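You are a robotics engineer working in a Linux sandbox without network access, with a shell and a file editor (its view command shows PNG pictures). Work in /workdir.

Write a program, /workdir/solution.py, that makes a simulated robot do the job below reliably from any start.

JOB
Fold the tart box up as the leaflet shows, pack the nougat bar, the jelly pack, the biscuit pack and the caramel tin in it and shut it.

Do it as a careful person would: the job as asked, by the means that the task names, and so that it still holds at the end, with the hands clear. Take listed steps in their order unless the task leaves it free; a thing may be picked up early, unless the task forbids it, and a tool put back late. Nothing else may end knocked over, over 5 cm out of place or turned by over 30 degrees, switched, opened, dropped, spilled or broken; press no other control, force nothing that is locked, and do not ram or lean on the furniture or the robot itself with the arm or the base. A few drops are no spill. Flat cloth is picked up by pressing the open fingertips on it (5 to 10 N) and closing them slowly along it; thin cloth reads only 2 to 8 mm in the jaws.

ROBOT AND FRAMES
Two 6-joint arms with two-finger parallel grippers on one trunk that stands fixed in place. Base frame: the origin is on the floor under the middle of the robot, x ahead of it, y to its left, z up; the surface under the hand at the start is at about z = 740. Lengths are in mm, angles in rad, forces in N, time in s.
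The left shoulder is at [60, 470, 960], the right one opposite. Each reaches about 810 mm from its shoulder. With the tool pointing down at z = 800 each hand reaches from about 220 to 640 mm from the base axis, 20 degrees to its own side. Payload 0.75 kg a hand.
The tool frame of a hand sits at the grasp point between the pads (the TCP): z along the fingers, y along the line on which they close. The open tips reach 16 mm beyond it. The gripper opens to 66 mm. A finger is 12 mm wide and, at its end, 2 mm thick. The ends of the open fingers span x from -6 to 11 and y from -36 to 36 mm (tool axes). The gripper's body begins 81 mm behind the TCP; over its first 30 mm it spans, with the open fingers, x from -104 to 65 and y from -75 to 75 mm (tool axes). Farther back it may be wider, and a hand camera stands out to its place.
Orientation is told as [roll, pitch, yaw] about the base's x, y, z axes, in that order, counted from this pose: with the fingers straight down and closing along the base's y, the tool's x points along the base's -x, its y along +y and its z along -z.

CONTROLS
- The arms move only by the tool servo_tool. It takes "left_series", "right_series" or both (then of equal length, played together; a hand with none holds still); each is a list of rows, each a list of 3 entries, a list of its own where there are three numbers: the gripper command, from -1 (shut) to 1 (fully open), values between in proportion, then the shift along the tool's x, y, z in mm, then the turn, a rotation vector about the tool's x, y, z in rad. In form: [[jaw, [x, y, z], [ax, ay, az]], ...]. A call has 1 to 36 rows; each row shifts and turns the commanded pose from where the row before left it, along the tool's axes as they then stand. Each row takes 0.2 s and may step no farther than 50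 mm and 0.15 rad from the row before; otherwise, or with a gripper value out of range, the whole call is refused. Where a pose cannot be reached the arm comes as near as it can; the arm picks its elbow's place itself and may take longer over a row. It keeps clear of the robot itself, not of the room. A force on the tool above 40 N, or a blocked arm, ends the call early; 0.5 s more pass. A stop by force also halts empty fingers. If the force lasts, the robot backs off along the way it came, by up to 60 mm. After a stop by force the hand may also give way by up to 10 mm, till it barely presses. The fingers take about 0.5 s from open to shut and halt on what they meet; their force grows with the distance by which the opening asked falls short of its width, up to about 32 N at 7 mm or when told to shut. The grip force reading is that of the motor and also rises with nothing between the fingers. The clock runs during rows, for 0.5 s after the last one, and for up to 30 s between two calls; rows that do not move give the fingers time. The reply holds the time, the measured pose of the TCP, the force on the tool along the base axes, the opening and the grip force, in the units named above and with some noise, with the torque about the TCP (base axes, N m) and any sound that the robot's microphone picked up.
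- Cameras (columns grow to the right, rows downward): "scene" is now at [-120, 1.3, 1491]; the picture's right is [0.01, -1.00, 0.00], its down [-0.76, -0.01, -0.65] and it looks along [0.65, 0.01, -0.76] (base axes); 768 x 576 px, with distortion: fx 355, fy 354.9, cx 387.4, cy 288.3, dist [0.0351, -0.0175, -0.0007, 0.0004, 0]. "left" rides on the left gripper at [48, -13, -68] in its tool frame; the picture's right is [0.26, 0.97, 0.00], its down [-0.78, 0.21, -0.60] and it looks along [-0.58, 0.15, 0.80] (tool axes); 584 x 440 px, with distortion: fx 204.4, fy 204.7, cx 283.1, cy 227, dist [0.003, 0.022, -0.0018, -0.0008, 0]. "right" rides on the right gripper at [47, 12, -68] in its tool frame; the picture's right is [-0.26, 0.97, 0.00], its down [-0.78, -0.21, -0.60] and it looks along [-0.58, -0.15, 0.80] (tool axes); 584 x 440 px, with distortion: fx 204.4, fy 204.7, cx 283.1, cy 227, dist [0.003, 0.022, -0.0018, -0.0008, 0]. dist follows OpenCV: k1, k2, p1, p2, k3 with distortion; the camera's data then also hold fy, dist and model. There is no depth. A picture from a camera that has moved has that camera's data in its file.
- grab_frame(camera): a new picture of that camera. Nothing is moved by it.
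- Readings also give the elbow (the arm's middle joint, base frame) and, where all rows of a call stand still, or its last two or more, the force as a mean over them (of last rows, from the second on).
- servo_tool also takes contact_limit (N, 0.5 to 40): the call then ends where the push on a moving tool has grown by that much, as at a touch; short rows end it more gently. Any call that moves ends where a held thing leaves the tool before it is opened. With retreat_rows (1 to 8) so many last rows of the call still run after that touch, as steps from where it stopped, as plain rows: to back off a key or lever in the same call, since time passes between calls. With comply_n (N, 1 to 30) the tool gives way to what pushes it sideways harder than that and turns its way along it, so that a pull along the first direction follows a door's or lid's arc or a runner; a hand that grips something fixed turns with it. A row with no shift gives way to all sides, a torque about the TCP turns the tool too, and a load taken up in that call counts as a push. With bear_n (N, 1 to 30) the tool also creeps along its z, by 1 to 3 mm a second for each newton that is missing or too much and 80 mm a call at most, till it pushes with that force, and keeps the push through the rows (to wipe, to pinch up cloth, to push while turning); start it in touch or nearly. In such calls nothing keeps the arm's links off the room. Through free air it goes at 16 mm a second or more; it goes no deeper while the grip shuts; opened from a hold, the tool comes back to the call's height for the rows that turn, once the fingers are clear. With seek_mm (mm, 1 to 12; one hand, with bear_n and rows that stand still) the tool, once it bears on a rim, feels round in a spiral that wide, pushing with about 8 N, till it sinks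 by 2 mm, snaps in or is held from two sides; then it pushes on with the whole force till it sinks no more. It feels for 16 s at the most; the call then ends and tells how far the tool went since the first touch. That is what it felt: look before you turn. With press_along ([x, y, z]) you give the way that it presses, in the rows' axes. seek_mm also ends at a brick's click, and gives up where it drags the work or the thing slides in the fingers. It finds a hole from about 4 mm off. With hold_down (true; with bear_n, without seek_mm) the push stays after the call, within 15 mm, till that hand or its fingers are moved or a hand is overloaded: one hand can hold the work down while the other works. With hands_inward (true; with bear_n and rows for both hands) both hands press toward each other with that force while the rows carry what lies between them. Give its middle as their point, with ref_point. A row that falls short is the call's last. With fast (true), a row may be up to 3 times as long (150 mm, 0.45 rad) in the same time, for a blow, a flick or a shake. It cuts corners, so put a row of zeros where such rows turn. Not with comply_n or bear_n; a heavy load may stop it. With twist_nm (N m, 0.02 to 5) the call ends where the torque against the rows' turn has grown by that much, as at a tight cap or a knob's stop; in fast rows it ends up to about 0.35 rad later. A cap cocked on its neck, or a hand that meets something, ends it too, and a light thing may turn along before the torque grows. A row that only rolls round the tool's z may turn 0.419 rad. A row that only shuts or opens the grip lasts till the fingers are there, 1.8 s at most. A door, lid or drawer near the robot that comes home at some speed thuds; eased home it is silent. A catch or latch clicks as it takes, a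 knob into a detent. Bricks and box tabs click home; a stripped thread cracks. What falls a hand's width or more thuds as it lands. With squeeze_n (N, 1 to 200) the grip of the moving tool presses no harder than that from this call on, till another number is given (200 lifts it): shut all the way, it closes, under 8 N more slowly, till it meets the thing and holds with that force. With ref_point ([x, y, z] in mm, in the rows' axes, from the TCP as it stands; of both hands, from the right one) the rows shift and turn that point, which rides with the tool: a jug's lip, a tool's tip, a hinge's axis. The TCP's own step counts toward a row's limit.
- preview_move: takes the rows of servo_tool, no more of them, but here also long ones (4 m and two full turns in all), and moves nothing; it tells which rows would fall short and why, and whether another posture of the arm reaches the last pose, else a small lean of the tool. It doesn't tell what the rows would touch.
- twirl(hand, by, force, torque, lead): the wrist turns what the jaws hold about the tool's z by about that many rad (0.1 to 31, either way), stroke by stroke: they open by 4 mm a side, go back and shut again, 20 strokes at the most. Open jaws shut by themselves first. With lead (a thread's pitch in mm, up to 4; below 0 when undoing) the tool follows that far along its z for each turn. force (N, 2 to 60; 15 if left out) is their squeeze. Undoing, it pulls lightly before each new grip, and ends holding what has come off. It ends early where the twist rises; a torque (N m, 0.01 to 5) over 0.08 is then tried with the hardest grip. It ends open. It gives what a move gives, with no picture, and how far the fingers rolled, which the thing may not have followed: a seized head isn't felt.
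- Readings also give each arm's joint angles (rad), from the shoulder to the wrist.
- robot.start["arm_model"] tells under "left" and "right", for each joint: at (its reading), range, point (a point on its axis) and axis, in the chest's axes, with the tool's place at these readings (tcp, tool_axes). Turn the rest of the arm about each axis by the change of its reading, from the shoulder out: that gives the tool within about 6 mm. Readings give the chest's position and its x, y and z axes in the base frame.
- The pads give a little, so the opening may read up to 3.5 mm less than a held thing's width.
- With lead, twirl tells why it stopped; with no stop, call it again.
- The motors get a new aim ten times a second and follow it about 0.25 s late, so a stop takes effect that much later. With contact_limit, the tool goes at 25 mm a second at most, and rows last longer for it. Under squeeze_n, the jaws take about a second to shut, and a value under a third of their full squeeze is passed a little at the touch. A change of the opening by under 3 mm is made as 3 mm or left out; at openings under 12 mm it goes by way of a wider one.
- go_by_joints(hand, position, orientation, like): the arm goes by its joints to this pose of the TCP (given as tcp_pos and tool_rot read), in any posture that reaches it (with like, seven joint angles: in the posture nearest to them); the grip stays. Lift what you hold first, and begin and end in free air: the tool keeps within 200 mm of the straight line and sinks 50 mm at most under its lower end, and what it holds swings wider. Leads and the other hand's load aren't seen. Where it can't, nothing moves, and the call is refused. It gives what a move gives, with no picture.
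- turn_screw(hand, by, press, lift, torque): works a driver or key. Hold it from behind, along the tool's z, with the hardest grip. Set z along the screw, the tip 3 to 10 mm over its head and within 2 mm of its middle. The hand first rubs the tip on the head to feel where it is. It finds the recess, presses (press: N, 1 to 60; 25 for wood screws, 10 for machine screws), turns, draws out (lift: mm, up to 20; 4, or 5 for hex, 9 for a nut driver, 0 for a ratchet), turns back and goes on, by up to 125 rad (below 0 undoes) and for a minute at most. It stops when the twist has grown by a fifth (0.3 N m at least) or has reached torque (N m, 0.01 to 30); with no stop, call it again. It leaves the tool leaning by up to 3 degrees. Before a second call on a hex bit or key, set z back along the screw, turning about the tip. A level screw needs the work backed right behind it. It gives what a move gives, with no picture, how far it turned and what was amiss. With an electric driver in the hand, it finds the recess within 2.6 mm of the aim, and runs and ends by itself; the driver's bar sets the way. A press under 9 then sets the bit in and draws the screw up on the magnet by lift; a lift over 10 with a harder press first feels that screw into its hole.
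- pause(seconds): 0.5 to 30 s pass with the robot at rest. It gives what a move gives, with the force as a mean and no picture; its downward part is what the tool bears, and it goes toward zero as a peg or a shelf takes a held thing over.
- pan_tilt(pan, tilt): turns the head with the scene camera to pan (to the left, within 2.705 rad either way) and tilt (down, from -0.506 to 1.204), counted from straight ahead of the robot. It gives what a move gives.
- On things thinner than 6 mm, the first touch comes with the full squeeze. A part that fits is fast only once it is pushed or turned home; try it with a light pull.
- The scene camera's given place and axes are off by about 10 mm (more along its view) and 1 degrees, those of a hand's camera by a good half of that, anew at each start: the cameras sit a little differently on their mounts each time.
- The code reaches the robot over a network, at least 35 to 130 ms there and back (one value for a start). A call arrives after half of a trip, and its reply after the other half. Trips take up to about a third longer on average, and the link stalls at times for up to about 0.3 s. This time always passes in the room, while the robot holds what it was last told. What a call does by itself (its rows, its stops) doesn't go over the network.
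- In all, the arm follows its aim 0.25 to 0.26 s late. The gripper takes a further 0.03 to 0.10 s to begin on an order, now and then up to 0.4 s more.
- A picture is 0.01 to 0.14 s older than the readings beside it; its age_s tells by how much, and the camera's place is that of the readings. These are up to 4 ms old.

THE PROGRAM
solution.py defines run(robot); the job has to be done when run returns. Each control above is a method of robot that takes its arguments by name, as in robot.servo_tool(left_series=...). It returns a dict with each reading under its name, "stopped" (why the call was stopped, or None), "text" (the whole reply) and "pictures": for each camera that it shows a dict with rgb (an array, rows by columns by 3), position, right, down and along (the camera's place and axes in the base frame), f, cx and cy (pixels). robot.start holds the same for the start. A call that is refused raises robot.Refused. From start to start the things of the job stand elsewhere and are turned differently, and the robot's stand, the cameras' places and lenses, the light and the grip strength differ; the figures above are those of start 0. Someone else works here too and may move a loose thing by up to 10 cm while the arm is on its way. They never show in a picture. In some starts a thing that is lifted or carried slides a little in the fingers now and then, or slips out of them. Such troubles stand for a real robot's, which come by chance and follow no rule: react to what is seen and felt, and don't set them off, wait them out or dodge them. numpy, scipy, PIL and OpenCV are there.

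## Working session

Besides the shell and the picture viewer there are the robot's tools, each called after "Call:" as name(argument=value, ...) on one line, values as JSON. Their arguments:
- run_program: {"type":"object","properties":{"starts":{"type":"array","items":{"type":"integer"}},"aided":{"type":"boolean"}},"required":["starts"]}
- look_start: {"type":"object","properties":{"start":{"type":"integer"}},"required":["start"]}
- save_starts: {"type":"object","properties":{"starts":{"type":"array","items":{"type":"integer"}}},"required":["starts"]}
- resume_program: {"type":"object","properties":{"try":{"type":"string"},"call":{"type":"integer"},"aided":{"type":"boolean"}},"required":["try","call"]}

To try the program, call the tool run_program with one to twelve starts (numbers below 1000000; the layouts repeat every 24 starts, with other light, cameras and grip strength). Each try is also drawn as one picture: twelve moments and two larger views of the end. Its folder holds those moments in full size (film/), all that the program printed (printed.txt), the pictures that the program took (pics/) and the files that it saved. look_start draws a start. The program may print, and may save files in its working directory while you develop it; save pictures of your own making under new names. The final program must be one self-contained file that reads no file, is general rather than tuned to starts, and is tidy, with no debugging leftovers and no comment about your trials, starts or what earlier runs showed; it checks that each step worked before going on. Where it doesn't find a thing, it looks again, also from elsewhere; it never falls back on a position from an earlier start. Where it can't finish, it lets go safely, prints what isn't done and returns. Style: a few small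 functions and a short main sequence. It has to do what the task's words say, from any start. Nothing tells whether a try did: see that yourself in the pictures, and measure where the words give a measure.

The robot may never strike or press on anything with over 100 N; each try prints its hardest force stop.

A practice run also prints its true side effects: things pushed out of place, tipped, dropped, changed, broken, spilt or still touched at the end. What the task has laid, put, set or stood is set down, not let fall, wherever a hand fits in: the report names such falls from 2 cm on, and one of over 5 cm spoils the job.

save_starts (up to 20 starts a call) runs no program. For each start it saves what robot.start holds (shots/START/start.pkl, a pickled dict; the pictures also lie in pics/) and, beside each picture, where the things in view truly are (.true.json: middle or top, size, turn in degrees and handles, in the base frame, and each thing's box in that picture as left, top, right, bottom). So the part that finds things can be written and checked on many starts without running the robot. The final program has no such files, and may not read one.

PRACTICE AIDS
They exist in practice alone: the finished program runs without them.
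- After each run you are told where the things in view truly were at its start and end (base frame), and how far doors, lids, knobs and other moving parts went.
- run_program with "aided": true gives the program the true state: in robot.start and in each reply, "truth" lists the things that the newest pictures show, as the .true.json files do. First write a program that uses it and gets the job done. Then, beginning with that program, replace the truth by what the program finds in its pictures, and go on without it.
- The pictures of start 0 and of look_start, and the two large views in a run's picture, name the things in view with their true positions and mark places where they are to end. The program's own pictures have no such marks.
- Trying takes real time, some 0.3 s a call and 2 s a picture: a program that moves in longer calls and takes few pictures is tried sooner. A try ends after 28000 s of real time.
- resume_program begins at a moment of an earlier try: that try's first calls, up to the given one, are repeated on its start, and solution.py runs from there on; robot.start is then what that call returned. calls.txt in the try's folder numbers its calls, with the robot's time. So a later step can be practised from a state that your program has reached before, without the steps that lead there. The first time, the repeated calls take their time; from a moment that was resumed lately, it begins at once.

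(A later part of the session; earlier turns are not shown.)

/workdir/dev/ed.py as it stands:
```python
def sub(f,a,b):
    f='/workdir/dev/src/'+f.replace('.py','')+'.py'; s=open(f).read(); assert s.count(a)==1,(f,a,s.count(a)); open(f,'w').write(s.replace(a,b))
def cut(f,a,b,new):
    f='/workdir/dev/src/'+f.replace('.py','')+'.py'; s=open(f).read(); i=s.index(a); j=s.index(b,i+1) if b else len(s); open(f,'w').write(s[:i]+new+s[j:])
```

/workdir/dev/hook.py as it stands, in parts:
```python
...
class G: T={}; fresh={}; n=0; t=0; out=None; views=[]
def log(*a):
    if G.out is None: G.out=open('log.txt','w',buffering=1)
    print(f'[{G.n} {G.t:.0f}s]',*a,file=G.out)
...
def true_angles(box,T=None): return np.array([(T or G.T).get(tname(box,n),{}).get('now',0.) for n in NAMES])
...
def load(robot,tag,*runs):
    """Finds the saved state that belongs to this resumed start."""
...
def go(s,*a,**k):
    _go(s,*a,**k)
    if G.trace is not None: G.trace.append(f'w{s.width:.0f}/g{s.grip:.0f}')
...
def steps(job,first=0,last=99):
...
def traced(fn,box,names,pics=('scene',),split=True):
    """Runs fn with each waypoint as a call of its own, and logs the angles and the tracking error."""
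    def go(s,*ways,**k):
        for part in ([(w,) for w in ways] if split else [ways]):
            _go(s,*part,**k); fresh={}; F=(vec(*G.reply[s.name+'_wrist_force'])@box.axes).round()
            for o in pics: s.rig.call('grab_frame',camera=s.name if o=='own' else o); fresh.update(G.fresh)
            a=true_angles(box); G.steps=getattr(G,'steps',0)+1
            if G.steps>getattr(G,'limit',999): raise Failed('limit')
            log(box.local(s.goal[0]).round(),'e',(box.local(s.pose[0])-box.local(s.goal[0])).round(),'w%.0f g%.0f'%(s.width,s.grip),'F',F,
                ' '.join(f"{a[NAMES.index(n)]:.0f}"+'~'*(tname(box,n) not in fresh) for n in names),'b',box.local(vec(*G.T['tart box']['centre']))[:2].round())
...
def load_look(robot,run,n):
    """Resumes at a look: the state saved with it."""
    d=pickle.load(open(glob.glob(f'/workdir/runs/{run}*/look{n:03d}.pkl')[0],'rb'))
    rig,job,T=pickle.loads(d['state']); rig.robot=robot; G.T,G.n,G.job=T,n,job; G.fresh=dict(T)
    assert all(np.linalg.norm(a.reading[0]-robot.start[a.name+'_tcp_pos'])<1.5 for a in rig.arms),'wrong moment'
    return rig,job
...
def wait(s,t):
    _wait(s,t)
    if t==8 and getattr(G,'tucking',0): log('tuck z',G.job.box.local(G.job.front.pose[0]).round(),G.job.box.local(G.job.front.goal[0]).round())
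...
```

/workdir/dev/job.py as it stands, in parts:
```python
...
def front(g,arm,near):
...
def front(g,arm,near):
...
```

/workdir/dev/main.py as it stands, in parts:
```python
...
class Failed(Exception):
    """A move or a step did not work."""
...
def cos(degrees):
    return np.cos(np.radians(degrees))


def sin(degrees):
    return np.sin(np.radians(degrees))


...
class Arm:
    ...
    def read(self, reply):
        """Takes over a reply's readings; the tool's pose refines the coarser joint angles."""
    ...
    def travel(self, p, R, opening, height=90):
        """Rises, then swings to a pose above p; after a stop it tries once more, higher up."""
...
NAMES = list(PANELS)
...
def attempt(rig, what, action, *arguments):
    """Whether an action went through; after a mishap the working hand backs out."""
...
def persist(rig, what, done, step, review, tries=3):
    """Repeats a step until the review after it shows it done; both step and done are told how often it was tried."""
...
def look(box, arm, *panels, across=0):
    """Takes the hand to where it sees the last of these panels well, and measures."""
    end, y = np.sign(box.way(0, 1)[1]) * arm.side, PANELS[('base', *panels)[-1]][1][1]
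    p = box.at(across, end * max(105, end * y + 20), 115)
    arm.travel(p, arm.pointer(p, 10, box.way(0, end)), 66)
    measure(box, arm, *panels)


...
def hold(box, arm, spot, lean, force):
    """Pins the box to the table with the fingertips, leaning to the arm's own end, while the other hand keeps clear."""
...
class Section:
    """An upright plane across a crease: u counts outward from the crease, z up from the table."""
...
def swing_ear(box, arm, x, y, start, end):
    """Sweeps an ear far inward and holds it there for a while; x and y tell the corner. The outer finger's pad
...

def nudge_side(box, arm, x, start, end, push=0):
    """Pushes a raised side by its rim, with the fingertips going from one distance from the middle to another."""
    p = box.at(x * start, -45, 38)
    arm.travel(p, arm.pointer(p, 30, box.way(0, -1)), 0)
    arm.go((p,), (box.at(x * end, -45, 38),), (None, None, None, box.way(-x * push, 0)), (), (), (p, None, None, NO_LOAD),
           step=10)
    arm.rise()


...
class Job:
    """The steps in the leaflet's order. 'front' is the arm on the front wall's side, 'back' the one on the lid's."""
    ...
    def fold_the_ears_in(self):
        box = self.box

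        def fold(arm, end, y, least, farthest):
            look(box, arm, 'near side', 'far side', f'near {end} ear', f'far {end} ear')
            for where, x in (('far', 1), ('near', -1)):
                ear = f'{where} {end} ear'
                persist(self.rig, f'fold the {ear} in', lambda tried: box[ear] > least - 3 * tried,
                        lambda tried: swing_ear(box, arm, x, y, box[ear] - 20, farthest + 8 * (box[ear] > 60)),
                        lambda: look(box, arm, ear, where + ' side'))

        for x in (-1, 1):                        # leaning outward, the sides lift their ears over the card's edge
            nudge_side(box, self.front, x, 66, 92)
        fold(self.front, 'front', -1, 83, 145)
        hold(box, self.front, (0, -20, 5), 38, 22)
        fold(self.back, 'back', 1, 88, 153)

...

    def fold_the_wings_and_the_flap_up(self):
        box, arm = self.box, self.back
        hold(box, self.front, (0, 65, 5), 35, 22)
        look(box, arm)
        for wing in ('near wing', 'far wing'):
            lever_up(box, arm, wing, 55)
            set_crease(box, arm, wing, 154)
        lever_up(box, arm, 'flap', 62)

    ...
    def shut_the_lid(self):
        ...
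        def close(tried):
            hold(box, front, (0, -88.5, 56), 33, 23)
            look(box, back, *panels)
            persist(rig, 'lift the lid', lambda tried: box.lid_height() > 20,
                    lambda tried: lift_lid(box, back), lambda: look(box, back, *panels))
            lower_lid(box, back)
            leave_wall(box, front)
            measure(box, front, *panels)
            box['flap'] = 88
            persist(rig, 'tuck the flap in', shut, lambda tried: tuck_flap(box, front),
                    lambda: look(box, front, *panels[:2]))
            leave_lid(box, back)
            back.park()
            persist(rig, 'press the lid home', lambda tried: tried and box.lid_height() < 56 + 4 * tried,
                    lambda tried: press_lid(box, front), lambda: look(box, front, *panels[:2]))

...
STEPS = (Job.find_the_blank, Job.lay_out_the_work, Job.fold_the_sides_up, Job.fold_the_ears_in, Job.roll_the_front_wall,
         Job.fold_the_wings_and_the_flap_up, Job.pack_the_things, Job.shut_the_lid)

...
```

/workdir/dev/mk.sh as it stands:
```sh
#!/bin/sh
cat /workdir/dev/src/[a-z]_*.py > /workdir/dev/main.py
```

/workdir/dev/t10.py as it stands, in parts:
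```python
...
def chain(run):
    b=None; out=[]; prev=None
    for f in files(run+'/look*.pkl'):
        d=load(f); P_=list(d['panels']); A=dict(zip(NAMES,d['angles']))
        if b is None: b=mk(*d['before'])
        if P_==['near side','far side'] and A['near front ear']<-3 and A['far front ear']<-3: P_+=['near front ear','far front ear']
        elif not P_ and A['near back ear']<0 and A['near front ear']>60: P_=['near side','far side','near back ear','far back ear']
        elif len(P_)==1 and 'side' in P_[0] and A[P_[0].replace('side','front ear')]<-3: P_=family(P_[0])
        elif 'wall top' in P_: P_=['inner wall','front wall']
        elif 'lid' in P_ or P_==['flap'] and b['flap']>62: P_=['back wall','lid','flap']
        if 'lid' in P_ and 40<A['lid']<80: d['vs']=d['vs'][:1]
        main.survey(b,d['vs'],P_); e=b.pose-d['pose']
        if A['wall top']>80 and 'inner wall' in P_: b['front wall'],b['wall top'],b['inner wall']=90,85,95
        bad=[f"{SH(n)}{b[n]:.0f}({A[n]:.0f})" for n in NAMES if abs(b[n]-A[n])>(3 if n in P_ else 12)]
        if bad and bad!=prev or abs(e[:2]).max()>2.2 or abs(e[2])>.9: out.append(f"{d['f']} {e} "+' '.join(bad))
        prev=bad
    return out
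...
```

```bash
cd /workdir; sed -n '/^\[6[0-9][0-9] /p' runs/150_start218/log.txt | head -24 | cut -c1-150; cat > solution.py <<'E'
import sys; sys.path.insert(0,'/workdir/dev')
from hook import *
def lift2(box, arm, top=60, T=7):
    way, flap = Section(box, arm, (0, 91.6), (0, 1)).way, box['flap'] + 3
    def grip(a, width, give=0, up=24, pull=0):
        slope = a + flap - give
        return way(0, 223.2 * cos(a) + up * cos(slope), 1.5 + 223.2 * sin(a) + up * sin(slope), slope - 90, width, -pull*sin(a), -pull*cos(a))
    arm.travel(*grip(0, 30, up=70)[:3])
    arm.go(grip(0, 30, up=70), grip(0, 30), grip(0, 0), (), ())
    arm.go(*[grip(a, 0, a / 2, pull=T) for a in np.linspace(0, top, 7)[1:]], step=12)
    arm.rig.wait(4)
    arm.go(*[grip(a, 0, a / 2 * (a - 13) / (top-13)) for a in np.linspace(top, 13, 5)[1:]], step=12)
    arm.go(grip(13, 50), (), (), grip(13, 50, up=80))
def run(robot):
    rig,job=load_look(robot,'150_start218',631); box=job.box
    traced(lambda:lift2(box,job.back),box,['back wall','lid','flap'],pics=('scene',job.front.name))
    look(box,job.back,'back wall','lid','flap')
E
python3 -c "import solution"
```

```text
[600 1139s] grip biscuit pack 47.0 3.0
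[602 1144s] grip biscuit pack 47.0 3.1
[603 1146s] grip biscuit pack 47.0 3.2
[606 1149s] find biscuit pack right 0.87 [385.7  53.2  88. ] true (array([384.4,  51.3, -91.7]), 752.0, 0)
[608 1154s] see 424 93 268   
[611 1157s] find caramel tin right 0.88 [ 486.5 -475.5    0. ] true (array([ 485.7, -475.3,  102.3]), 749.0, 0)
[615 1164s] grip caramel tin 50.0 6.8
[617 1169s] grip caramel tin 50.0 6.8
[618 1172s] grip caramel tin 50.3 3.0
[621 1175s] find caramel tin right 0.84 [461.2  41.6   0. ] true (array([ 461.4,   42.6, -168.7]), 752.0, 0)
[623 1180s] see 428 92 269   
[623 1180s] SAVED after6
[623 1180s] == shut_the_lid
[626 1186s] see 428 93 269   fbe87(76)
[628 1190s] pin -23.0 [ 8. -5. 26.] [-1.  1. -2.]
[631 1195s] see 429 92 269   bw-2 l3(0) f73(77)
[640 1222s] see 428 91 269   bw-3(~-0) l21(13) f67(72)
[643 1230s] [ -0. 342.  14.] e [ 3. -1.  1.] w0 g26 F [-5.  1.  3.] -0~ 13 92~ 95 89 89 89~ 76~ b [-2.  2.]
[645 1231s] [ -0. 297.  14.] e [4. 3. 1.] w0 g26 F [-6.  9.  5.] -0~ 17 92 95 89 89~ 89~ 76~ b [-2.  2.]
[647 1232s] [ -0. 294.  37.] e [ 1. -1.  1.] w0 g26 F [ 6. -2. -5.] -0~ 18 92 95 89 89~ 89~ 76~ b [-2.  2.]
[649 1233s] [ -0. 285.  72.] e [ 2. -1.  3.] w0 g26 F [ 0.  0. -6.] -0~ 22 92 95 89 89~ 89~ 76~ b [-2.  2.]
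[651 1234s] [ -0. 271. 104.] e [ 2. -0.  2.] w0 g26 F [ 0.  1. -5.] -0~ 28 92 95 89 89~ 89~ 76~ b [-2.  2.]
[653 1235s] [ -0. 251. 133.] e [ 1. -0. -0.] w0 g26 F [ 0.  2. -6.] -0~ 33 92 95 89 89~ 89~ 76~ b [-2.  2.]
[655 1236s] [ -0. 226. 159.] e [ 1.  1. -1.] w0 g26 F [-1. -0. -6.] -0~ 42 92 95 89 89~ 89~ 76~ b [-2.  2.]
```

Call:
resume_program(try="150_start218", call=631, aided=true)

```text
start 218: the program ran to its end; ended at 1231 s after 62 calls; force stops 3, the hardest at 40 N; side effects: tart box front is still touched; tart box roll is still touched; picture: runs/151_start218/film.png
truly, at the start (base frame, mm): tart box middle [452.0, 146.0, 741.0], turned 163.0 degrees; nougat bar middle [346.0, 442.0, 749.0], turned -114.0 degrees; tart box inside top [451.0, 144.0, 743.0], turned 163.0 degrees; jelly pack middle [517.0, 403.0, 749.0], turned 106.0 degrees; biscuit pack middle [440.0, -291.0, 749.0], turned -106.0 degrees; caramel tin middle [543.0, -436.0, 749.0], turned 107.0 degrees; tart box right front ear middle [378.0, 291.0, 741.0], turned to -0.0 degrees (shut 90.0, open 0.0); tart box lid middle [386.0, -74.0, 741.0], turned to 0.0 degrees (shut 90.0, open 0.0); tart box right lid wing middle [287.0, -47.0, 741.0], turned to 0.0 degrees (shut 90.0, open 0.0); tart box lid flap middle [355.0, -176.0, 741.0], turned to 0.0 degrees (shut 90.0, open 0.0); tart box right side middle [344.0, 178.0, 741.0], turned to 0.0 degrees (shut 90.0, open 0.0); tart box front wall middle [485.0, 258.0, 741.0], turned to -0.0 degrees (shut 90.0, open 0.0); tart box wall top middle [494.0, 286.0, 741.0], turned to -0.0 degrees (shut 90.0, open 0.0); tart box left lid wing middle [482.0, -106.0, 741.0], turned to 0.0 degrees (shut 90.0,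 open 0.0); tart box inner wall middle [502.0, 313.0, 741.0], turned to 0.0 degrees (shut 90.0, open 0.0); tart box back wall middle [418.0, 34.0, 741.0], turned to -0.0 degrees (shut 90.0, open 0.0)
truly, at the end (base frame, mm): tart box middle [426.0, 86.0, 741.0], turned 179.0 degrees; nougat bar middle [442.0, 113.0, 752.0], turned 89.0 degrees; tart box inside top [426.0, 84.0, 743.0], turned 179.0 degrees; jelly pack middle [387.0, 131.0, 752.0], turned 89.0 degrees; biscuit pack middle [386.0, 44.0, 752.0], turned -91.0 degrees; caramel tin middle [459.0, 37.0, 752.0], turned -169.0 degrees; tart box wall top middle [428.0, 174.0, 793.0], turned to 81.0 degrees (shut 90.0, open 0.0); tart box front wall middle [428.0, 177.0, 767.0], turned to 89.5 degrees (shut 90.0, open 0.0); tart box inner wall middle [428.0, 170.0, 768.0], turned to 98.1 degrees (shut 90.0, open 0.0); tart box lid flap middle [419.0, -222.0, 816.0], turned to 72.1 degrees (shut 90.0, open 0.0); tart box right front ear middle [370.0, 175.0, 768.0], turned to 89.6 degrees (shut 90.0, open 0.0); tart box left front ear middle [485.0, 173.0, 768.0], turned to 89.6 degrees (shut 90.0, open 0.0); tart box right side middle [339.0, 88.0, 767.0], turned to 88.8 degrees (shut 90.0, open 0.0); tart box left side middle [513.0, 84.0, 767.0], turned to 88.8 degrees (shut 90.0, open 0.0); tart box lid middle [421.0, -139.0, 769.0], turned to 17.0 degrees (shut 90.0, open 0.0); tart box left lid wing middle [501.0, -138.0, 789.0], turned to 95.3 degrees (shut 90.0, open 0.0)
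truly, parts that move: tart box right front ear turns from 90 (shut) to 0 (open) degrees: -0 at the start, -28.1 to 144.6 on the way, 89.6 at the end; tart box lid turns from 90 (shut) to 0 (open) degrees: 0 at the start, -0.1 to 41.6 on the way, 17 at the end; tart box right lid wing turns from 90 (shut) to 0 (open) degrees: 0 at the start, 0 to 155.3 on the way, 92.1 at the end; tart box lid flap turns from 90 (shut) to 0 (open) degrees: 0 at the start, 0 to 140.9 on the way, 72.1 at the end; tart box right side turns from 90 (shut) to 0 (open) degrees: 0 at the start, 0 to 146.8 on the way, 88.8 at the end; tart box front wall turns from 90 (shut) to 0 (open) degrees: -0 at the start, -0.1 to 90.5 on the way, 89.5 at the end; tart box wall top turns from 90 (shut) to 0 (open) degrees: -0 at the start, -0 to 97 on the way, 81 at the end; tart box left lid wing turns from 90 (shut) to 0 (open) degrees: 0 at the start, 0 to 161 on the way, 95.3 at the end
```

```bash
cd /workdir; cat runs/151_start218/log.txt | cut -c1-150
```

```text
[635 1199s] [ -0. 332.  69.] e [-0. -0. -0.] w30 g0 F [ 2. -1.  3.] -0~ 0 77 b [-3.  3.]
[638 1200s] [ -0. 321.  25.] e [ 0. -1.  2.] w30 g0 F [-6.  3.  3.] -0~ 0 77 b [-3.  3.]
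[641 1202s] [ -0. 321.  25.] e [ 2.  1. -0.] w2 g33 F [5. 2. 7.] -0~ 0 77 b [-2.  3.]
[644 1203s] [ -0. 321.  25.] e [2. 1. 0.] w2 g33 F [ 7. -1. -4.] -0~ 0 76 b [-2.  3.]
[647 1204s] [ -0. 321.  25.] e [2. 1. 1.] w2 g33 F [ 7. -1. -5.] -0~ 0 76 b [-2.  3.]
[650 1205s] [  0. 315.  64.] e [2. 2. 2.] w2 g33 F [-2. -5. -7.] -0~ 3 70 b [-2.  3.]
[653 1207s] [ -0. 303. 102.] e [3. 4. 2.] w2 g33 F [-1. -4. -7.] -0~ 6 67 b [-2.  4.]
[656 1208s] [ -0. 284. 137.] e [4. 8. 1.] w2 g33 F [-8.  4. -2.] -0~ 10 64 b [-2.  4.]
[659 1210s] [ -0. 260. 169.] e [ 5. 10.  3.] w2 g33 F [-9.  8. -2.] -0~ 17 59 b [-1.  4.]
[662 1211s] [ -0. 230. 196.] e [6. 8. 5.] w2 g33 F [-11.  11.  -4.] -0~ 30 49 b [-1.  5.]
[665 1213s] [ -0. 197. 218.] e [6. 6. 7.] w2 g33 F [-11.  12.  -5.] -0~ 42 41 b [-1.  4.]
[669 1219s] [ -0. 233. 191.] e [4. 1. 2.] w2 g33 F [ 11. -11.   2.] -0~ 38 52 b [-2.  6.]
[672 1220s] [ -0. 265. 158.] e [2. 1. 2.] w2 g33 F [10. -9. -1.] -0~ 28 62 b [-3.  6.]
[675 1222s] [ -0. 291. 119.] e [-0. -0.  2.] w2 g33 F [ 9. -9. -1.] -0~ 22 67 b [-3.  6.]
[678 1224s] [ -0. 309.  76.] e [0. 1. 2.] w2 g33 F [ 6. -4. -2.] -0~ 17 72 b [-3.  6.]
[681 1224s] [ -0. 309.  76.] e [-1.  1. -0.] w50 g0 F [-1.  1.  2.] -0~ 17 72 b [-3.  6.]
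[684 1225s] [ -0. 309.  76.] e [-1.  2. -2.] w50 g0 F [-2.  2.  2.] -0~ 17 72 b [-3.  6.]
[687 1226s] [ -0. 309.  76.] e [-0.  2. -0.] w50 g0 F [ 4. -3. -3.] -0~ 17 72 b [-3.  6.]
[690 1227s] [ -0. 310. 132.] e [ 1. -0.  1.] w50 g0 F [ 0.  0. -5.] -0~ 17 72 b [-3.  6.]
[693 1231s] see 428 88 269 E 1 -2 -0.1  bw-2 l21(17) f73
```

```bash
cd /workdir; cat dev/mont.py; ls runs/151_start218/pics | head -60 | tr '\n' ' '
```

```text
import cv2,numpy as np,sys,glob,os
# mont.py run cols scale [filter] [from] [to]
run,cols,sc=sys.argv[1],int(sys.argv[2]),float(sys.argv[3])
flt=sys.argv[4] if len(sys.argv)>4 else ''
lo=int(sys.argv[5]) if len(sys.argv)>5 else 1; hi=int(sys.argv[6]) if len(sys.argv)>6 else 99999
d=sorted(glob.glob(f'runs/{run}*'))[-1]
fs=sorted([f for f in glob.glob(d+'/pics/*.png') if any(k in os.path.basename(f) for k in flt.split(',')) and lo<=int(os.path.basename(f).split('_')[0])<=hi],key=lambda f:int(os.path.basename(f).split('_')[0]))
ims=[]
for f in fs:
    im=cv2.imread(f)
    if 'scene' in f:
        x0,y0,w=[int(v) for v in os.environ.get('CROP','192,144,384').split(',')]
        im=cv2.resize(im[y0:y0+w*3//4,x0:x0+w],(584,440),interpolation=cv2.INTER_CUBIC)
    else: im=cv2.rotate(im,cv2.ROTATE_180)
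    im=cv2.resize(im,None,fx=sc,fy=sc,interpolation=cv2.INTER_AREA if sc<1 else cv2.INTER_CUBIC)
    cv2.putText(im,os.path.basename(f)[:-4],(5,18),0,0.6,(0,0,255),2); ims.append(im)
while len(ims)%cols: ims.append(ims[0]*0)
cv2.imwrite('view/a.png',np.vstack([np.hstack(ims[i:i+cols]) for i in range(0,len(ims),cols)]))
print(len(fs))
691_right.json 691_right.png 694_scene.json 694_scene.png 695_left.json 695_left.png 697_scene.json 697_scene.png 698_left.json 698_left.png 700_scene.json 700_scene.png 701_left.json 701_left.png 703_scene.json 703_scene.png 704_left.json 704_left.png 706_scene.json 706_scene.png 707_left.json 707_left.png 709_scene.json 709_scene.png 710_left.json 710_left.png 712_scene.json 712_scene.png 713_left.json 713_left.png 715_scene.json 715_scene.png 716_left.json 716_left.png 718_scene.json 718_scene.png 719_left.json 719_left.png 721_scene.json 721_scene.png 722_left.json 722_left.png 724_scene.json 724_scene.png 725_left.json 725_left.png 728_scene.json 728_scene.png 729_left.json 729_left.png 731_scene.json 731_scene.png 732_left.json 732_left.png 734_scene.json 734_scene.png 735_left.json 735_left.png 737_scene.json 737_scene.png 
```

```bash
cd /workdir; CROP=290,170,220 python3 dev/mont.py 151_start218 4 0.55 scene,left 715 725
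```

```text
8
```

View /workdir/view/a.png

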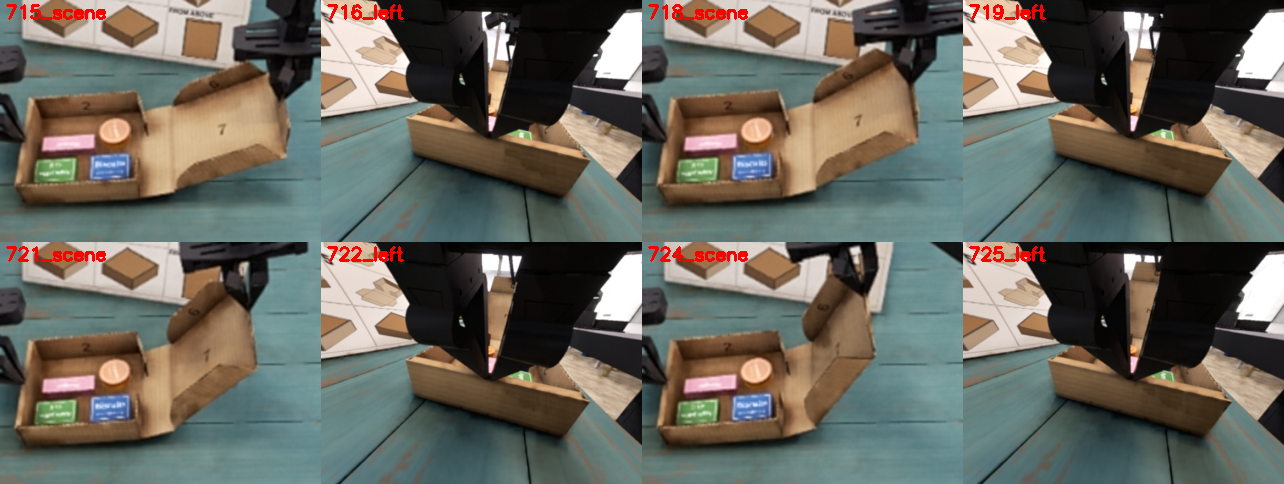

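```bash
cd /workdir; grep -n "be[0-9-]" runs/150_start218/log.txt | cut -c1-140 | head -30; echo; for d in runs/14[0-5]_*; do [ -f $d/log.txt ] && { echo -n "$d: "; awk '/== shut_the_lid/{f=1} f&&/see/{print; n++} n==3{exit}' $d/log.txt | sed 's/.*see [0-9-]* [0-9-]* [0-9-]*//' | tr '\n' '|' | cut -c1-170; echo; }; done
```

```text
41:[272 474s] see 424 91 267   ns88 nfe-12 nbe-14
43:[285 504s] see 424 90 267   fs94 ffe-39 fbe-41
51:[320 587s] see 426 86 266   ns82 nbe-13 fs84 fbe-40
55:[334 608s] see 437 91 268   fs78 fbe86
62:[350 647s] see 437 91 268   ns80 nbe91
75:[401 761s] see 433 91 267   fw88 iw96(101) fbe87(77)
78:[407 773s] see 432 90 267   fbe87(77)
83:[418 792s] see 433 91 267   fw88 iw86(98) fbe87(77)
87:[423 801s] see 433 90 267   fbe87(77)
89:[428 810s] see 433 90 267   fbe87(77)
91:[437 826s] see 432 91 268   nW-1 fbe87(77)
93:[446 841s] see 432 91 267   nW4 fbe87(77)
95:[456 857s] see 433 91 268   nW31(27) fbe87(77)
97:[467 876s] see 432 90 268   nW72 fbe87(77)
99:[476 900s] see 432 91 268   nW94 fbe87(77)
101:[485 917s] see 434 89 267 E 2 -2 -0.2  fbe87(77) fW2
103:[495 934s] see 434 89 267 E 2 -2 -0.3  fbe87(77) fW18(14)
105:[505 951s] see 435 90 266 E 2 -2 -0.2  fbe87(77) fW37
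107:[516 970s] see 434 92 268   fbe87(77) fW75
109:[525 992s] see 435 92 268   fbe87(77) fW97
111:[535 1014s] see 434 91 268   f22 fbe87(77)
113:[545 1035s] see 434 93 268   f55 fbe87(77)
117:[560 1064s] see 432 94 268   f78 fbe87(77)
148:[626 1186s] see 428 93 269   fbe87(76)

runs/140_start102: 
runs/141_start100:    |   bw-2 l2 f73| E 3 4 -0.7  bw-2 l20(-1) f65(73)|

runs/141_start102:    |   bw-2 l1 f82| E 4 2 0.7  bw-1 l20(-1) f69(80)|

runs/141_start103: 
runs/141_start110:    |   bw-2 l2 f79|   bw10(~-0) l4(-1) f78(81)|

runs/141_start112:  E 0 2 0.7  fw89(49) wt85(52) iw95(64)|   fw89(43) wt85(58) iw95(66) bw-1 l2 f72(75)|   fw89(33) wt85(64) iw95(62) bw12(~-1) l-0 f73|

runs/141_start113:    wt85(94) iw95(85)|   wt85(94) iw95(85) bw-2 l2 f75|   iw95(85)|

runs/141_start98:    |   bw-2 l2 f79| E 2 -2 -0.4  bw-1 l20(-1) f72(80)|

runs/141_start99:    |   bw-2 l2 f75|   bw11(~-0) l-0 f76|

runs/142_start112: 
runs/143_start112: 
runs/144_start100: 
runs/145_start100:    |   bw-2 l2 f76| E -2 0 -1.2  bw9(~-1) l2(9) f82(77)|

runs/145_start103: 
runs/145_start110:    |   bw-2 l2 f78| E 2 -1 -0.7  bw-1 l18(-1) f74(79)|

runs/145_start112: 
runs/145_start127:    |  tilt1 bw-1 l2 f76(79)| E 2 -2 -0.2  bw-2 l20(-1) f72(79)|

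runs/145_start132:    |   bw-2 l3(0) f72|   bw11(~-0) l-2 f77(72)|

runs/145_start141:    |   bw-2 l3(0) f70(73)|   bw11(~-0) l1 f69(72)|

runs/145_start142:    |  tilt1 bw-1 l2 f60|   bw-1 l18(7) f59(62)|
```

```bash
cd /workdir; cat > dev/t_ears.py <<'E'
import sys; sys.path.insert(0,'/workdir/dev')
from hook import *
import re
for d in sorted(glob.glob('/workdir/runs/1[2345]*')):
    if not os.path.exists(d+'/after6.pkl') or not os.path.exists(d+'/log.txt'): continue
    try:
        rig,(job,),T,n=pickle.load(open(d+'/after6.pkl','rb'))
        if 'tart box' not in T: continue
        A=true_angles(job.box,T)
        L=open(d+'/log.txt').read(); L=L[L.rindex('== shut_the_lid'):] if '== shut_the_lid' in L else ''
        s=[l for l in L.split('\n') if ' bw' in l]
        print(d[-14:],[(k,round(A[NAMES.index(k)]),round(job.box[k])) for k in ('near back ear','far back ear')], s[1].split(' bw')[1] if len(s)>1 else '')
    except Exception as e: print(d,repr(e)[:60])
E
python3 dev/t_ears.py
```

```text
ns/129_start11 [('near back ear', 90, 93), ('far back ear', 94, 96)] 12(~-0) l-2 f77(73)
ns/129_start12 [('near back ear', 90, 91), ('far back ear', 93, 94)] 10(~-0) l2(-1) f82(78)
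ns/129_start13 [('near back ear', 90, 93), ('far back ear', 94, 96)] 10(~-0) l4(-1) f72(77)
uns/129_start8 [('near back ear', 89, 90), ('far back ear', 95, 96)] 10(~-0) l3(-1) f76(79)
uns/129_start9 [('near back ear', 91, 94), ('far back ear', 93, 94)] 6(~-0) l8(-1) f66(71)
s/132_start102 [('near back ear', 90, 94), ('far back ear', 93, 96)] -1 l20(-1) f70(80)
s/139_start100 [('near back ear', 88, 90), ('far back ear', 92, 96)] -1 l20(-1) f68(79)
s/139_start101 [('near back ear', 91, 94), ('far back ear', 93, 94)] -1 l19(3) f67(75)
s/139_start102 [('near back ear', 89, 91), ('far back ear', 93, 94)] -1 l16(-1) f73
ns/139_start97 [('near back ear', 89, 92), ('far back ear', 94, 96)] -1 l20(-1) f73(83)
ns/139_start98 [('near back ear', 90, 92), ('far back ear', 90, 95)] 14(~-0) l-2 f72
ns/139_start99 [('near back ear', 90, 92), ('far back ear', 93, 96)] -1 l19(-1) f81(84)
s/141_start100 [('near back ear', 88, 90), ('far back ear', 92, 94)] -2 l20(-1) f65(73)
s/141_start102 [('near back ear', 90, 94), ('far back ear', 93, 96)] -1 l20(-1) f69(80)
s/141_start110 [('near back ear', 88, 94), ('far back ear', 96, 98)] 10(~-0) l4(-1) f78(81)
s/141_start112 [('near back ear', 91, 91), ('far back ear', 93, 96)] 12(~-1) l-0 f73
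s/141_start113 [('near back ear', 89, 91), ('far back ear', 94, 94)] 14(~-0) l-1 f76
ns/141_start98 [('near back ear', 90, 91), ('far back ear', 94, 94)] -1 l20(-1) f72(80)
ns/141_start99 [('near back ear', 89, 91), ('far back ear', 93, 96)] 11(~-0) l-0 f76
s/145_start100 [('near back ear', 89, 91), ('far back ear', 92, 97)] 9(~-1) l2(9) f82(77)
s/145_start110 [('near back ear', 91, 94), ('far back ear', 94, 96)] -1 l18(-1) f74(79)
s/145_start127 [('near back ear', 89, 90), ('far back ear', 90, 93)] -2 l20(-1) f72(79)
s/145_start132 [('near back ear', 90, 94), ('far back ear', 92, 93)] 11(~-0) l-2 f77(72)
s/145_start141 [('near back ear', 91, 94), ('far back ear', 94, 94)] 11(~-0) l1 f69(72)
s/145_start142 [('near back ear', 85, 92), ('far back ear', 91, 95)] -1 l18(7) f59(62)
s/150_start218 [('near back ear', 89, 91), ('far back ear', 76, 87)] -3(~-0) l21(13) f67(72)
```

```bash
cd /workdir; cat dev/src/h_pack.py | sed -n '/^def pack/,$p' | head -70; grep -n "things_to_pack" -A14 dev/src/f_things.py | head -40; for d in runs/1[2-4]*_*; do [ -f $d/log.txt ] && { awk '/== shut_the_lid/{f=1} f&&/see.* bw/{n++; if(n==3){print; exit}}' $d/log.txt | sed 's/.* bw/bw/' | tr '\n' '|'; }; done
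```

```text
def pack(rig, box, thing, things):
    """Only a thing that was set down in its slot counts as packed, not one that fell there."""
    def step(tried):
        if abs(box.local(thing.at(0))[:2]).max() > 85 and not handy(nearer_arm(rig, thing.at(0)), thing.at(0), 25):
            make_room(rig, [other for other in things if not other.packed], [box])
        carry_in(box, nearer_arm(rig, thing.at(0)), thing)

    def review():
        rig.park()
        survey(box, [rig.view(rig.head)])
        if not thing.packed:
            locate(rig, thing)

    locate(rig, thing)
    persist(rig, f'pack the {thing.name}', lambda tried: thing.packed, step, review, 6)


55:def things_to_pack():
56-    green = tinted(lambda r, g, b: (g - np.maximum(r, b) - .015) / .05)
57-    pink = tinted(lambda r, g, b: np.minimum(r - g - .015, b - g + .025) / .04)
58-    blue = tinted(lambda r, g, b: (b - np.maximum(r, g) - .02) / .05)
59-    orange = tinted(lambda r, g, b: np.minimum(r - b, np.minimum(3 * (g - b), 6 * (r - g))) / .19, 400)
60-    return [Thing('jelly pack', 65, 45, green, (-41, 39)), Thing('nougat bar', 85, 28, pink, (15, 32)),
61-            Thing('biscuit pack', 62, 48, blue, (-40, -39)), Thing('caramel tin', 51, 51, orange, (37, -46))]
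62-
63-
bw94(90) l58(63) f82(74)|bw91 l64 f79|bw94(90) l58(62) f80(77)|bw94(90) l58(62) f83(78)|bw89 l64 f73|bw90 l64 f79|bw82(90) l69(59) f73(79)|bw87 l69(66) f72(75)|bw88 l70(67) f76|bw88 l64(61) f79(83)|bw88 l64(62) f75|bw88 l70 f83|bw79(89) l76(64) f63(74)|bw88 l66(62) f73(80)|bw93 l61 f85(81)|bw78(90) l76(63) f70(75)|bw85(90) l64(58) f70(76)|bw88 l70(66) f79|bw86(90) l70(64) f72(77)|bw87(90) l70(66) f73(78)|bw95(90) l58(63) f85(79)|bw94(90) l58(62) f78|bw94(90) l59(63) f76(72)|bw94(90) l56(61) f73|bw87 l68 f64|
```

```bash
cd /workdir; cat > /tmp/p1.py <<'E'
import sys; sys.path.insert(0,'/workdir/dev')
from ed import *
cut('z_main','''        def fold(arm, end, y, least, farthest):''','''        for x in (-1, 1):                        # leaning''','')
sub('z_main',"fold(self.front, 'front', -1, 83, 145)","fold_ears(box, self.front, 'front', 83, 145)")
sub('z_main',"fold(self.back, 'back', 1, 88, 153)","fold_ears(box, self.back, 'back', 88, 153)")
sub('z_main','''        box = self.box

        for x in (-1, 1):''','''        box = self.box
        for x in (-1, 1):''')
sub('z_main','''    def fold_the_wings_and_the_flap_up(self):
''','''    def square_the_back_ears(self):
        """An ear that has sprung back over the back wall would keep it from rising."""
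        hold(self.box, self.front, (0, -20, 5), 38, 22)
        attempt(self.rig, 'square the back ears', fold_ears, self.box, self.back, 'back', 90, 150)

    def fold_the_wings_and_the_flap_up(self):
''')
sub('z_main','''         Job.fold_the_wings_and_the_flap_up, Job.pack''','''         Job.square_the_back_ears, Job.fold_the_wings_and_the_flap_up, Job.pack''')
sub('z_main','''            box['flap'] = 88
''','''            if box['back wall'] < 45:
                raise Failed('the back wall did not come up')
            box['flap'] = 88
''')
sub('g_moves','''def nudge_side(''','''def fold_ears(box, arm, end, least, farthest):
    """Swings both ears of the 'front' or the 'back' end in, until they stay at the least angle or nearly."""
    look(box, arm, 'near side', 'far side', f'near {end} ear', f'far {end} ear')
    for where, x in (('far', 1), ('near', -1)):
        ear, y = f'{where} {end} ear', 1 if end == 'back' else -1
        persist(arm.rig, f'fold the {ear} in', lambda tried: box[ear] > least - 3 * tried,
                lambda tried: swing_ear(box, arm, x, y, box[ear] - 20, farthest + 8 * (box[ear] > 60)),
                lambda: look(box, arm, ear, where + ' side'))


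def nudge_side(''')
E
python3 /tmp/p1.py && sh dev/mk.sh && diff dev/versions/v4_run149.py dev/main.py; sed -n 75,90p runs/150_start218/log.txt | cut -c1-120; cat > solution.py <<'E'
import sys; sys.path.insert(0,'/workdir/dev')
from hook import *
def run(robot):
    rig,job=load_look(robot,'150_start218',418); box=job.box
    box['front wall'], box['wall top'], box['inner wall'] = 90, 85, 95
    steps(job,5,8)
E
python3 -c "import solution"
```

```text
1103a1104,1113
> def fold_ears(box, arm, end, least, farthest):
>     """Swings both ears of the 'front' or the 'back' end in, until they stay at the least angle or nearly."""
>     look(box, arm, 'near side', 'far side', f'near {end} ear', f'far {end} ear')
>     for where, x in (('far', 1), ('near', -1)):
>         ear, y = f'{where} {end} ear', 1 if end == 'back' else -1
>         persist(arm.rig, f'fold the {ear} in', lambda tried: box[ear] > least - 3 * tried,
>                 lambda tried: swing_ear(box, arm, x, y, box[ear] - 20, farthest + 8 * (box[ear] > 60)),
>                 lambda: look(box, arm, ear, where + ' side'))
> 
> 
1481,1489d1490
< 
<         def fold(arm, end, y, least, farthest):
<             look(box, arm, 'near side', 'far side', f'near {end} ear', f'far {end} ear')
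<             for where, x in (('far', 1), ('near', -1)):
<                 ear = f'{where} {end} ear'
<                 persist(self.rig, f'fold the {ear} in', lambda tried: box[ear] > least - 3 * tried,
<                         lambda tried: swing_ear(box, arm, x, y, box[ear] - 20, farthest + 8 * (box[ear] > 60)),
<                         lambda: look(box, arm, ear, where + ' side'))
< 
1492c1493
<         fold(self.front, 'front', -1, 83, 145)
---
>         fold_ears(box, self.front, 'front', 83, 145)
1494c1495
<         fold(self.back, 'back', 1, 88, 153)
---
>         fold_ears(box, self.back, 'back', 88, 153)
1530a1532,1536
>     def square_the_back_ears(self):
>         """An ear that has sprung back over the back wall would keep it from rising."""
>         hold(self.box, self.front, (0, -20, 5), 38, 22)
>         attempt(self.rig, 'square the back ears', fold_ears, self.box, self.back, 'back', 90, 150)
> 
1556a1563,1564
>             if box['back wall'] < 45:
>                 raise Failed('the back wall did not come up')
1579c1587
<          Job.fold_the_wings_and_the_flap_up, Job.pack_the_things, Job.shut_the_lid)
---
>          Job.square_the_back_ears, Job.fold_the_wings_and_the_flap_up, Job.pack_the_things, Job.shut_the_lid)
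[401 761s] see 433 91 267   fw88 iw96(101) fbe87(77)
[402 768s]   e left [-1. -2. -4.]
[405 773s]   e right [-1.  1. -1.]
[407 773s] see 432 90 267   fbe87(77)
[408 775s]   e right [0. 1. 5.]
[409 778s] pin -22.0 [ 6.  7. 26.] [ 0.  0. -0.]
[410 781s]   e left [0. 0. 0.]
[412 784s]   !! ['heard: click, click']
[418 792s] see 433 91 267   fw88 iw86(98) fbe87(77)
[418 792s] SAVED after4
[418 792s] == fold_the_wings_and_the_flap_up
[420 800s]   e right [-1.  2. -5.]
[423 801s] see 433 90 267   fbe87(77)
[425 806s] pin -22.0 [ 4. -6. 22.] [ 1. -1.  0.]
[428 810s] see 433 90 267   fbe87(77)
[433 824s] stroke 0 p0 w55/g8 w41/g0
```

Call:
resume_program(try="150_start218", call=418, aided=true)

```text
start 218: the program ran to its end; ended at 1602 s after 333 calls; force stops 6, the hardest at 40 N; side effects: none; picture: runs/152_start218/film.png
truly, at the start (base frame, mm): tart box middle [452.0, 146.0, 741.0], turned 163.0 degrees; nougat bar middle [346.0, 442.0, 749.0], turned -114.0 degrees; tart box inside top [451.0, 144.0, 743.0], turned 163.0 degrees; jelly pack middle [517.0, 403.0, 749.0], turned 106.0 degrees; biscuit pack middle [440.0, -291.0, 749.0], turned -106.0 degrees; caramel tin middle [543.0, -436.0, 749.0], turned 107.0 degrees; tart box right front ear middle [378.0, 291.0, 741.0], turned to -0.0 degrees (shut 90.0, open 0.0); tart box lid middle [386.0, -74.0, 741.0], turned to 0.0 degrees (shut 90.0, open 0.0); tart box right lid wing middle [287.0, -47.0, 741.0], turned to 0.0 degrees (shut 90.0, open 0.0); tart box lid flap middle [355.0, -176.0, 741.0], turned to 0.0 degrees (shut 90.0, open 0.0); tart box right side middle [344.0, 178.0, 741.0], turned to 0.0 degrees (shut 90.0, open 0.0); tart box front wall middle [485.0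, 258.0, 741.0], turned to -0.0 degrees (shut 90.0, open 0.0); tart box wall top middle [494.0, 286.0, 741.0], turned to -0.0 degrees (shut 90.0, open 0.0); tart box left lid wing middle [482.0, -106.0, 741.0], turned to 0.0 degrees (shut 90.0, open 0.0); tart box inner wall middle [502.0, 313.0, 741.0], turned to 0.0 degrees (shut 90.0, open 0.0); tart box back wall middle [418.0, 34.0, 741.0], turned to -0.0 degrees (shut 90.0, open 0.0)
truly, at the end (base frame, mm): tart box middle [461.0, 91.0, 741.0], turned -167.0 degrees; nougat bar middle [466.0, 124.0, 752.0], turned 104.0 degrees; tart box inside top [461.0, 89.0, 743.0], turned -167.0 degrees; jelly pack middle [411.0, 126.0, 752.0], turned 102.0 degrees; biscuit pack middle [425.0, 58.0, 752.0], turned -76.0 degrees; caramel tin middle [506.0, 66.0, 752.0], turned -151.0 degrees; tart box wall top middle [441.0, 177.0, 793.0], turned to 81.0 degrees (shut 90.0, open 0.0); tart box front wall middle [441.0, 181.0, 767.0], turned to 89.5 degrees (shut 90.0, open 0.0); tart box inner wall middle [442.0, 174.0, 768.0], turned to 98.1 degrees (shut 90.0, open 0.0)
truly, parts that move: tart box right front ear turns from 90 (shut) to 0 (open) degrees: -0 at the start, -28.1 to 144.6 on the way, 89.6 at the end; tart box lid turns from 90 (shut) to 0 (open) degrees: 0 at the start, -1.1 to 91.3 on the way, 37.1 at the end; tart box right lid wing turns from 90 (shut) to 0 (open) degrees: 0 at the start, 0 to 156.1 on the way, 89.1 at the end; tart box lid flap turns from 90 (shut) to 0 (open) degrees: 0 at the start, 0 to 146.5 on the way, 106.9 at the end; tart box right side turns from 90 (shut) to 0 (open) degrees: 0 at the start, 0 to 146.8 on the way, 88.7 at the end; tart box front wall turns from 90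 (shut) to 0 (open) degrees: -0 at the start, -0.1 to 90.5 on the way, 89.5 at the end; tart box wall top turns from 90 (shut) to 0 (open) degrees: -0 at the start, -0 to 97 on the way, 81 at the end; tart box left lid wing turns from 90 (shut) to 0 (open) degrees: 0 at the start, 0 to 160 on the way, 94 at the end
FAILED 8 Failed('gave up')
```

```bash
cd /workdir; cp dev/versions/v4_run149.py solution.py; d=$(ls -d runs/152_*); grep -v "find\|grip\|  e " $d/log.txt | cut -c1-130
```

```text
[418 0s] == square_the_back_ears
[423 799s] see 433 90 267   fbe87(77)
[425 804s] pin -22.0 [ 3. -4. 21.] [ 1. -2.  0.]
[428 808s] see 433 90 267   ns88 nbe88 fs91 fbe76
[436 831s] see 433 90 268   fs89 fbe103
[444 854s] see 434 90 268   ns88 nbe98
[444 854s] SAVED after5
[444 854s] == fold_the_wings_and_the_flap_up
[449 867s] see 432 92 268   
[451 872s] pin -22.0 [ 5. -6. 24.] [ 2. -1.  0.]
[454 876s] see 432 91 268   
[460 892s] stroke 0 p0 w56/g9 w53/g8 w50/g8
[464 894s] see 432 92 268   nW25(22)
[470 909s] stroke 25 p0 w54/g9 w49/g6 w31/g0
[474 911s] see 432 92 268   nW57
[480 933s] press near wing 154 4 0/-65,22 4/-60,18
[483 935s] see 431 92 268   nW92
[488 950s] stroke 0 p0 w58/g6 w44/g0
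[492 952s] see 433 91 268 E 2 -2 -0.1  fW15(10)
[498 967s] stroke 15 p0 w57/g4 w52/g6 w42/g6
[502 969s] see 434 92 266 E 2 -1 -0.1  fW31
[509 986s] stroke 31 p0 w56/g4 w37/g0 w10/g4 w2/g33
[513 988s] see 434 93 267   fW75
[519 1009s] press far wing 154 4 0/69,28 4/60,16
[522 1011s] see 434 93 267   fW96
[528 1028s] stroke 0 p0 w58/g5 w53/g9 w50/g8
[532 1032s] see 434 92 267   f23
[538 1048s] stroke 23 p0 w60/g6 w48/g7 w24/g0
[542 1053s] see 434 94 267   f55
[547 1066s]   !! ['stopped in row 10 (right hand): the held thing left the tool; the commanded pose is now the measured one']
[551 1074s] stroke 55 p0 w47/g0 w16/g7 w4/g0 w6/g5 w2/g33
[557 1081s] see 432 95 268   f81
[557 1081s] SAVED after6
[557 1081s] == pack_the_things
[575 1117s] see 428 97 268   
[590 1144s] see 427 97 268   
[605 1171s] see 423 95 268   
[620 1196s] see 427 94 269   
[620 1196s] SAVED after7
[620 1196s] == shut_the_lid
[623 1202s] see 428 95 269   fbe103(91)
[625 1206s] pin -23.0 [ 8. -5. 26.] [-2.  0. -1.]
[628 1211s] see 428 94 269   bw-2 l2 f79(82)
[637 1238s] see 428 95 269   bw10(~-0) l3(-1) f85(81)
[646 1262s] see 429 98 269 E 1 2 0.7  bw93 l58 f82 fbe103(93)
[653 1287s] tuck z [ -4. -81.  41.] [  0. -77.  47.]
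[657 1292s] see 429 95 268 E 1 1 -1.5  bw75(88) l104(91) fbe103(90)
[666 1336s] see 428 95 270   bw52 l58
[673 1375s] see 428 96 269   bw52 l58
[680 1414s] see 428 96 269 E -0 2 -0.1  bw52 l57
[680 1414s] PRINT While trying to shut the lid: 3 tries to press the lid home were not enough.
[684 1427s] see 428 97 269 E -0 3 -0.1  bw50 l58
[688 1440s] see 428 97 269 E -0 3 -0.3  
[690 1445s] pin -23.0 [ 5. -4. 22.] [-4.  3. -4.]
[693 1450s] see 429 94 270   bw52 l58 f77(83) fbe103(89)
[697 1465s]   !! ['stopped in row 14 (right hand): the force on the tool passed its limit at 40 N (the readings are from after the
[698 1467s] PRINT While trying to shut the lid: stopped in row 14 (right hand): the force on the tool passed its limit at 40 N (th
[706 1485s] see 432 93 270   bw35(30) l34(~40)
[707 1493s] PRINT While trying to shut_the_lid: 2 tries to shut the lid were not enough.
[710 1497s] see 432 93 270   
[712 1501s] pin -23.0 [ 7. -3. 24.] [-2. 11. -7.]
[715 1506s] see 433 92 270  tilt1 bw35(~30) l34(40) f82(78)
[719 1522s]   !! ['stopped in row 14 (right hand): the force on the tool passed its limit at 40 N (the readings are from after the
[720 1523s] PRINT While trying to shut the lid: stopped in row 14 (right hand): the force on the tool passed its limit at 40 N (th
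[728 1541s] see 437 91 272   bw33(29) l34(~54)
[732 1552s] see 437 92 272   
[734 1556s] pin -23.0 [ 2. -0.  3.] [-16.  21. -29.]
[737 1561s] see 435 90 273   bw28 l40 f84(78)
[741 1577s]   !! ['stopped in row 16 (right hand): the force on the tool passed its limit at 40 N (the readings are from after the
[742 1579s] PRINT While trying to shut the lid: stopped in row 16 (right hand): the force on the tool passed its limit at 40 N (th
[750 1596s] see 463 87 283 E 1 -7 0.2  bw24(19) l36
[751 1602s] PRINT While trying to shut_the_lid: 2 tries to shut the lid were not enough.
[751 1602s] FAILED Failed('gave up') []
```

```bash
cd /workdir; cmp solution.py dev/versions/v4_run149.py && echo same; grep -h -A2 "tuck z" runs/14[15]_*/log.txt | cut -c1-110 | head -50; ls runs/152_start218/pics | grep png | tail -42 | head -20 | tr '\n' ' '
```

```text
same
[775 1416s] tuck z [ -5. -81.  40.] [  0. -77.  47.]
[779 1424s]   e right [-0.  1.  0.]
[781 1424s] see 422 -82 95   bw86 l94
--
[583 1202s] tuck z [ -6. -80.  40.] [ -0. -77.  47.]
[587 1207s] see 411 -84 94   bw85 l96(92)
[596 1251s] see 411 -80 94 E -0 3 0.0  bw88 l94
--
[785 1450s] tuck z [ -4. -81.  42.] [  0. -77.  47.]
[789 1455s] see 389 83 279   bw85 l94(91)
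[798 1499s] see 389 82 278   bw86 l94
--
[607 1281s] tuck z [ -0. -81.  48.] [ -0. -77.  47.]
[611 1286s] see 418 118 270 E -1 33 0.2  fw89(39) wt85(46) iw95(55) bw52(86) l106(81) f88(62)
[618 1312s] tuck z [ -1. -79.  47.] [ -0. -77.  47.]
[622 1318s] see 417 111 269 E -2 27 -0.3  fw89(40) wt85(46) iw95(55) bw61(87) l106(83) f88(50)
[629 1344s] tuck z [ -1. -79.  46.] [ -0. -77.  47.]
[633 1349s] see 416 113 269 E -2 28 -0.7  fw89(41) wt85(44) iw95(56) bw61(87) l106(85) f88(42)
[633 1349s] PRINT While trying to shut the lid: 3 tries to tuck the flap in were not enough.
--
[664 1441s] tuck z [ -0. -68.  55.] [ -0. -77.  47.]
[668 1446s] see 417 144 269 E 2 40 -2.0  fw89(13) wt85(39) iw95(61) bw42(85) l106(70) f88(42)
[675 1473s] tuck z [ -7. -82.  39.] [ -0. -77.  47.]
[679 1478s] see 419 142 269 E 2 51 -1.0  fw89(13) wt85(36) iw95(54) bw45(87) l106(75) f88(51)
[686 1504s] tuck z [ -6. -81.  38.] [ -0. -77.  47.]
[690 1509s] see 423 139 269 E 3 50 0.0  fw89(13) wt85(34) iw95(50) bw44(87) l106(76) f87(51)
[690 1509s] PRINT While trying to shut the lid: 3 tries to tuck the flap in were not enough.
--
[578 1261s] tuck z [ -1. -79.  40.] [ -0. -77.  47.]
[582 1266s] see 406 80 267 E -3 0 0.1  iw95(86) bw86 l94
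[591 1311s] see 406 81 266 E -3 1 -0.1  iw95(86) bw87 l96
--
[621 1302s] tuck z [ -6. -80.  41.] [ -0. -77.  47.]
[625 1307s] see 410 77 267 E 1 5 -0.2  bw72(88) l106(91)
[634 1351s] see 409 74 266 E 0 2 -1.2  bw81(~88) l102(94)
--
[579 1234s] tuck z [ -6. -82.  41.] [  0. -77.  47.]
[583 1239s] see 418 -88 96 E 1 -3 -0.1  bw81(88) l97(93)
[592 1283s] see 415 -85 96   bw86 l94
--
[671 1309s] tuck z [ -3. -82.  41.] [ -0. -77.  47.]
[675 1314s] see 398 -88 92   bw79(88) l100(92)
[684 1358s] see 398 -87 92   bw86 l94
--
[585 1196s] tuck z [ -5. -80.  40.] [ -0. -77.  47.]
[589 1201s] see 414 82 270   bw86 l92
[598 1245s] see 413 80 269   bw88 l94
--
[575 1159s] tuck z [ -4. -81.  40.] [ -0. -77.  47.]
[579 1164s] see 407 88 274   bw89 l90
656_right.png 658_scene.png 659_scene.png 661_right.png 671_right.png 673_scene.png 675_scene.png 676_left.png 680_scene.png 681_right.png 689_scene.png 690_right.png 698_scene.png 699_left.png 709_scene.png 710_left.png 718_scene.png 719_left.png 725_scene.png 726_left.png 
```

```bash
cd /workdir; CROP=290,180,220 python3 dev/mont.py 152_start218 4 0.55 scene,left,right 680 719
```

```text
10
```

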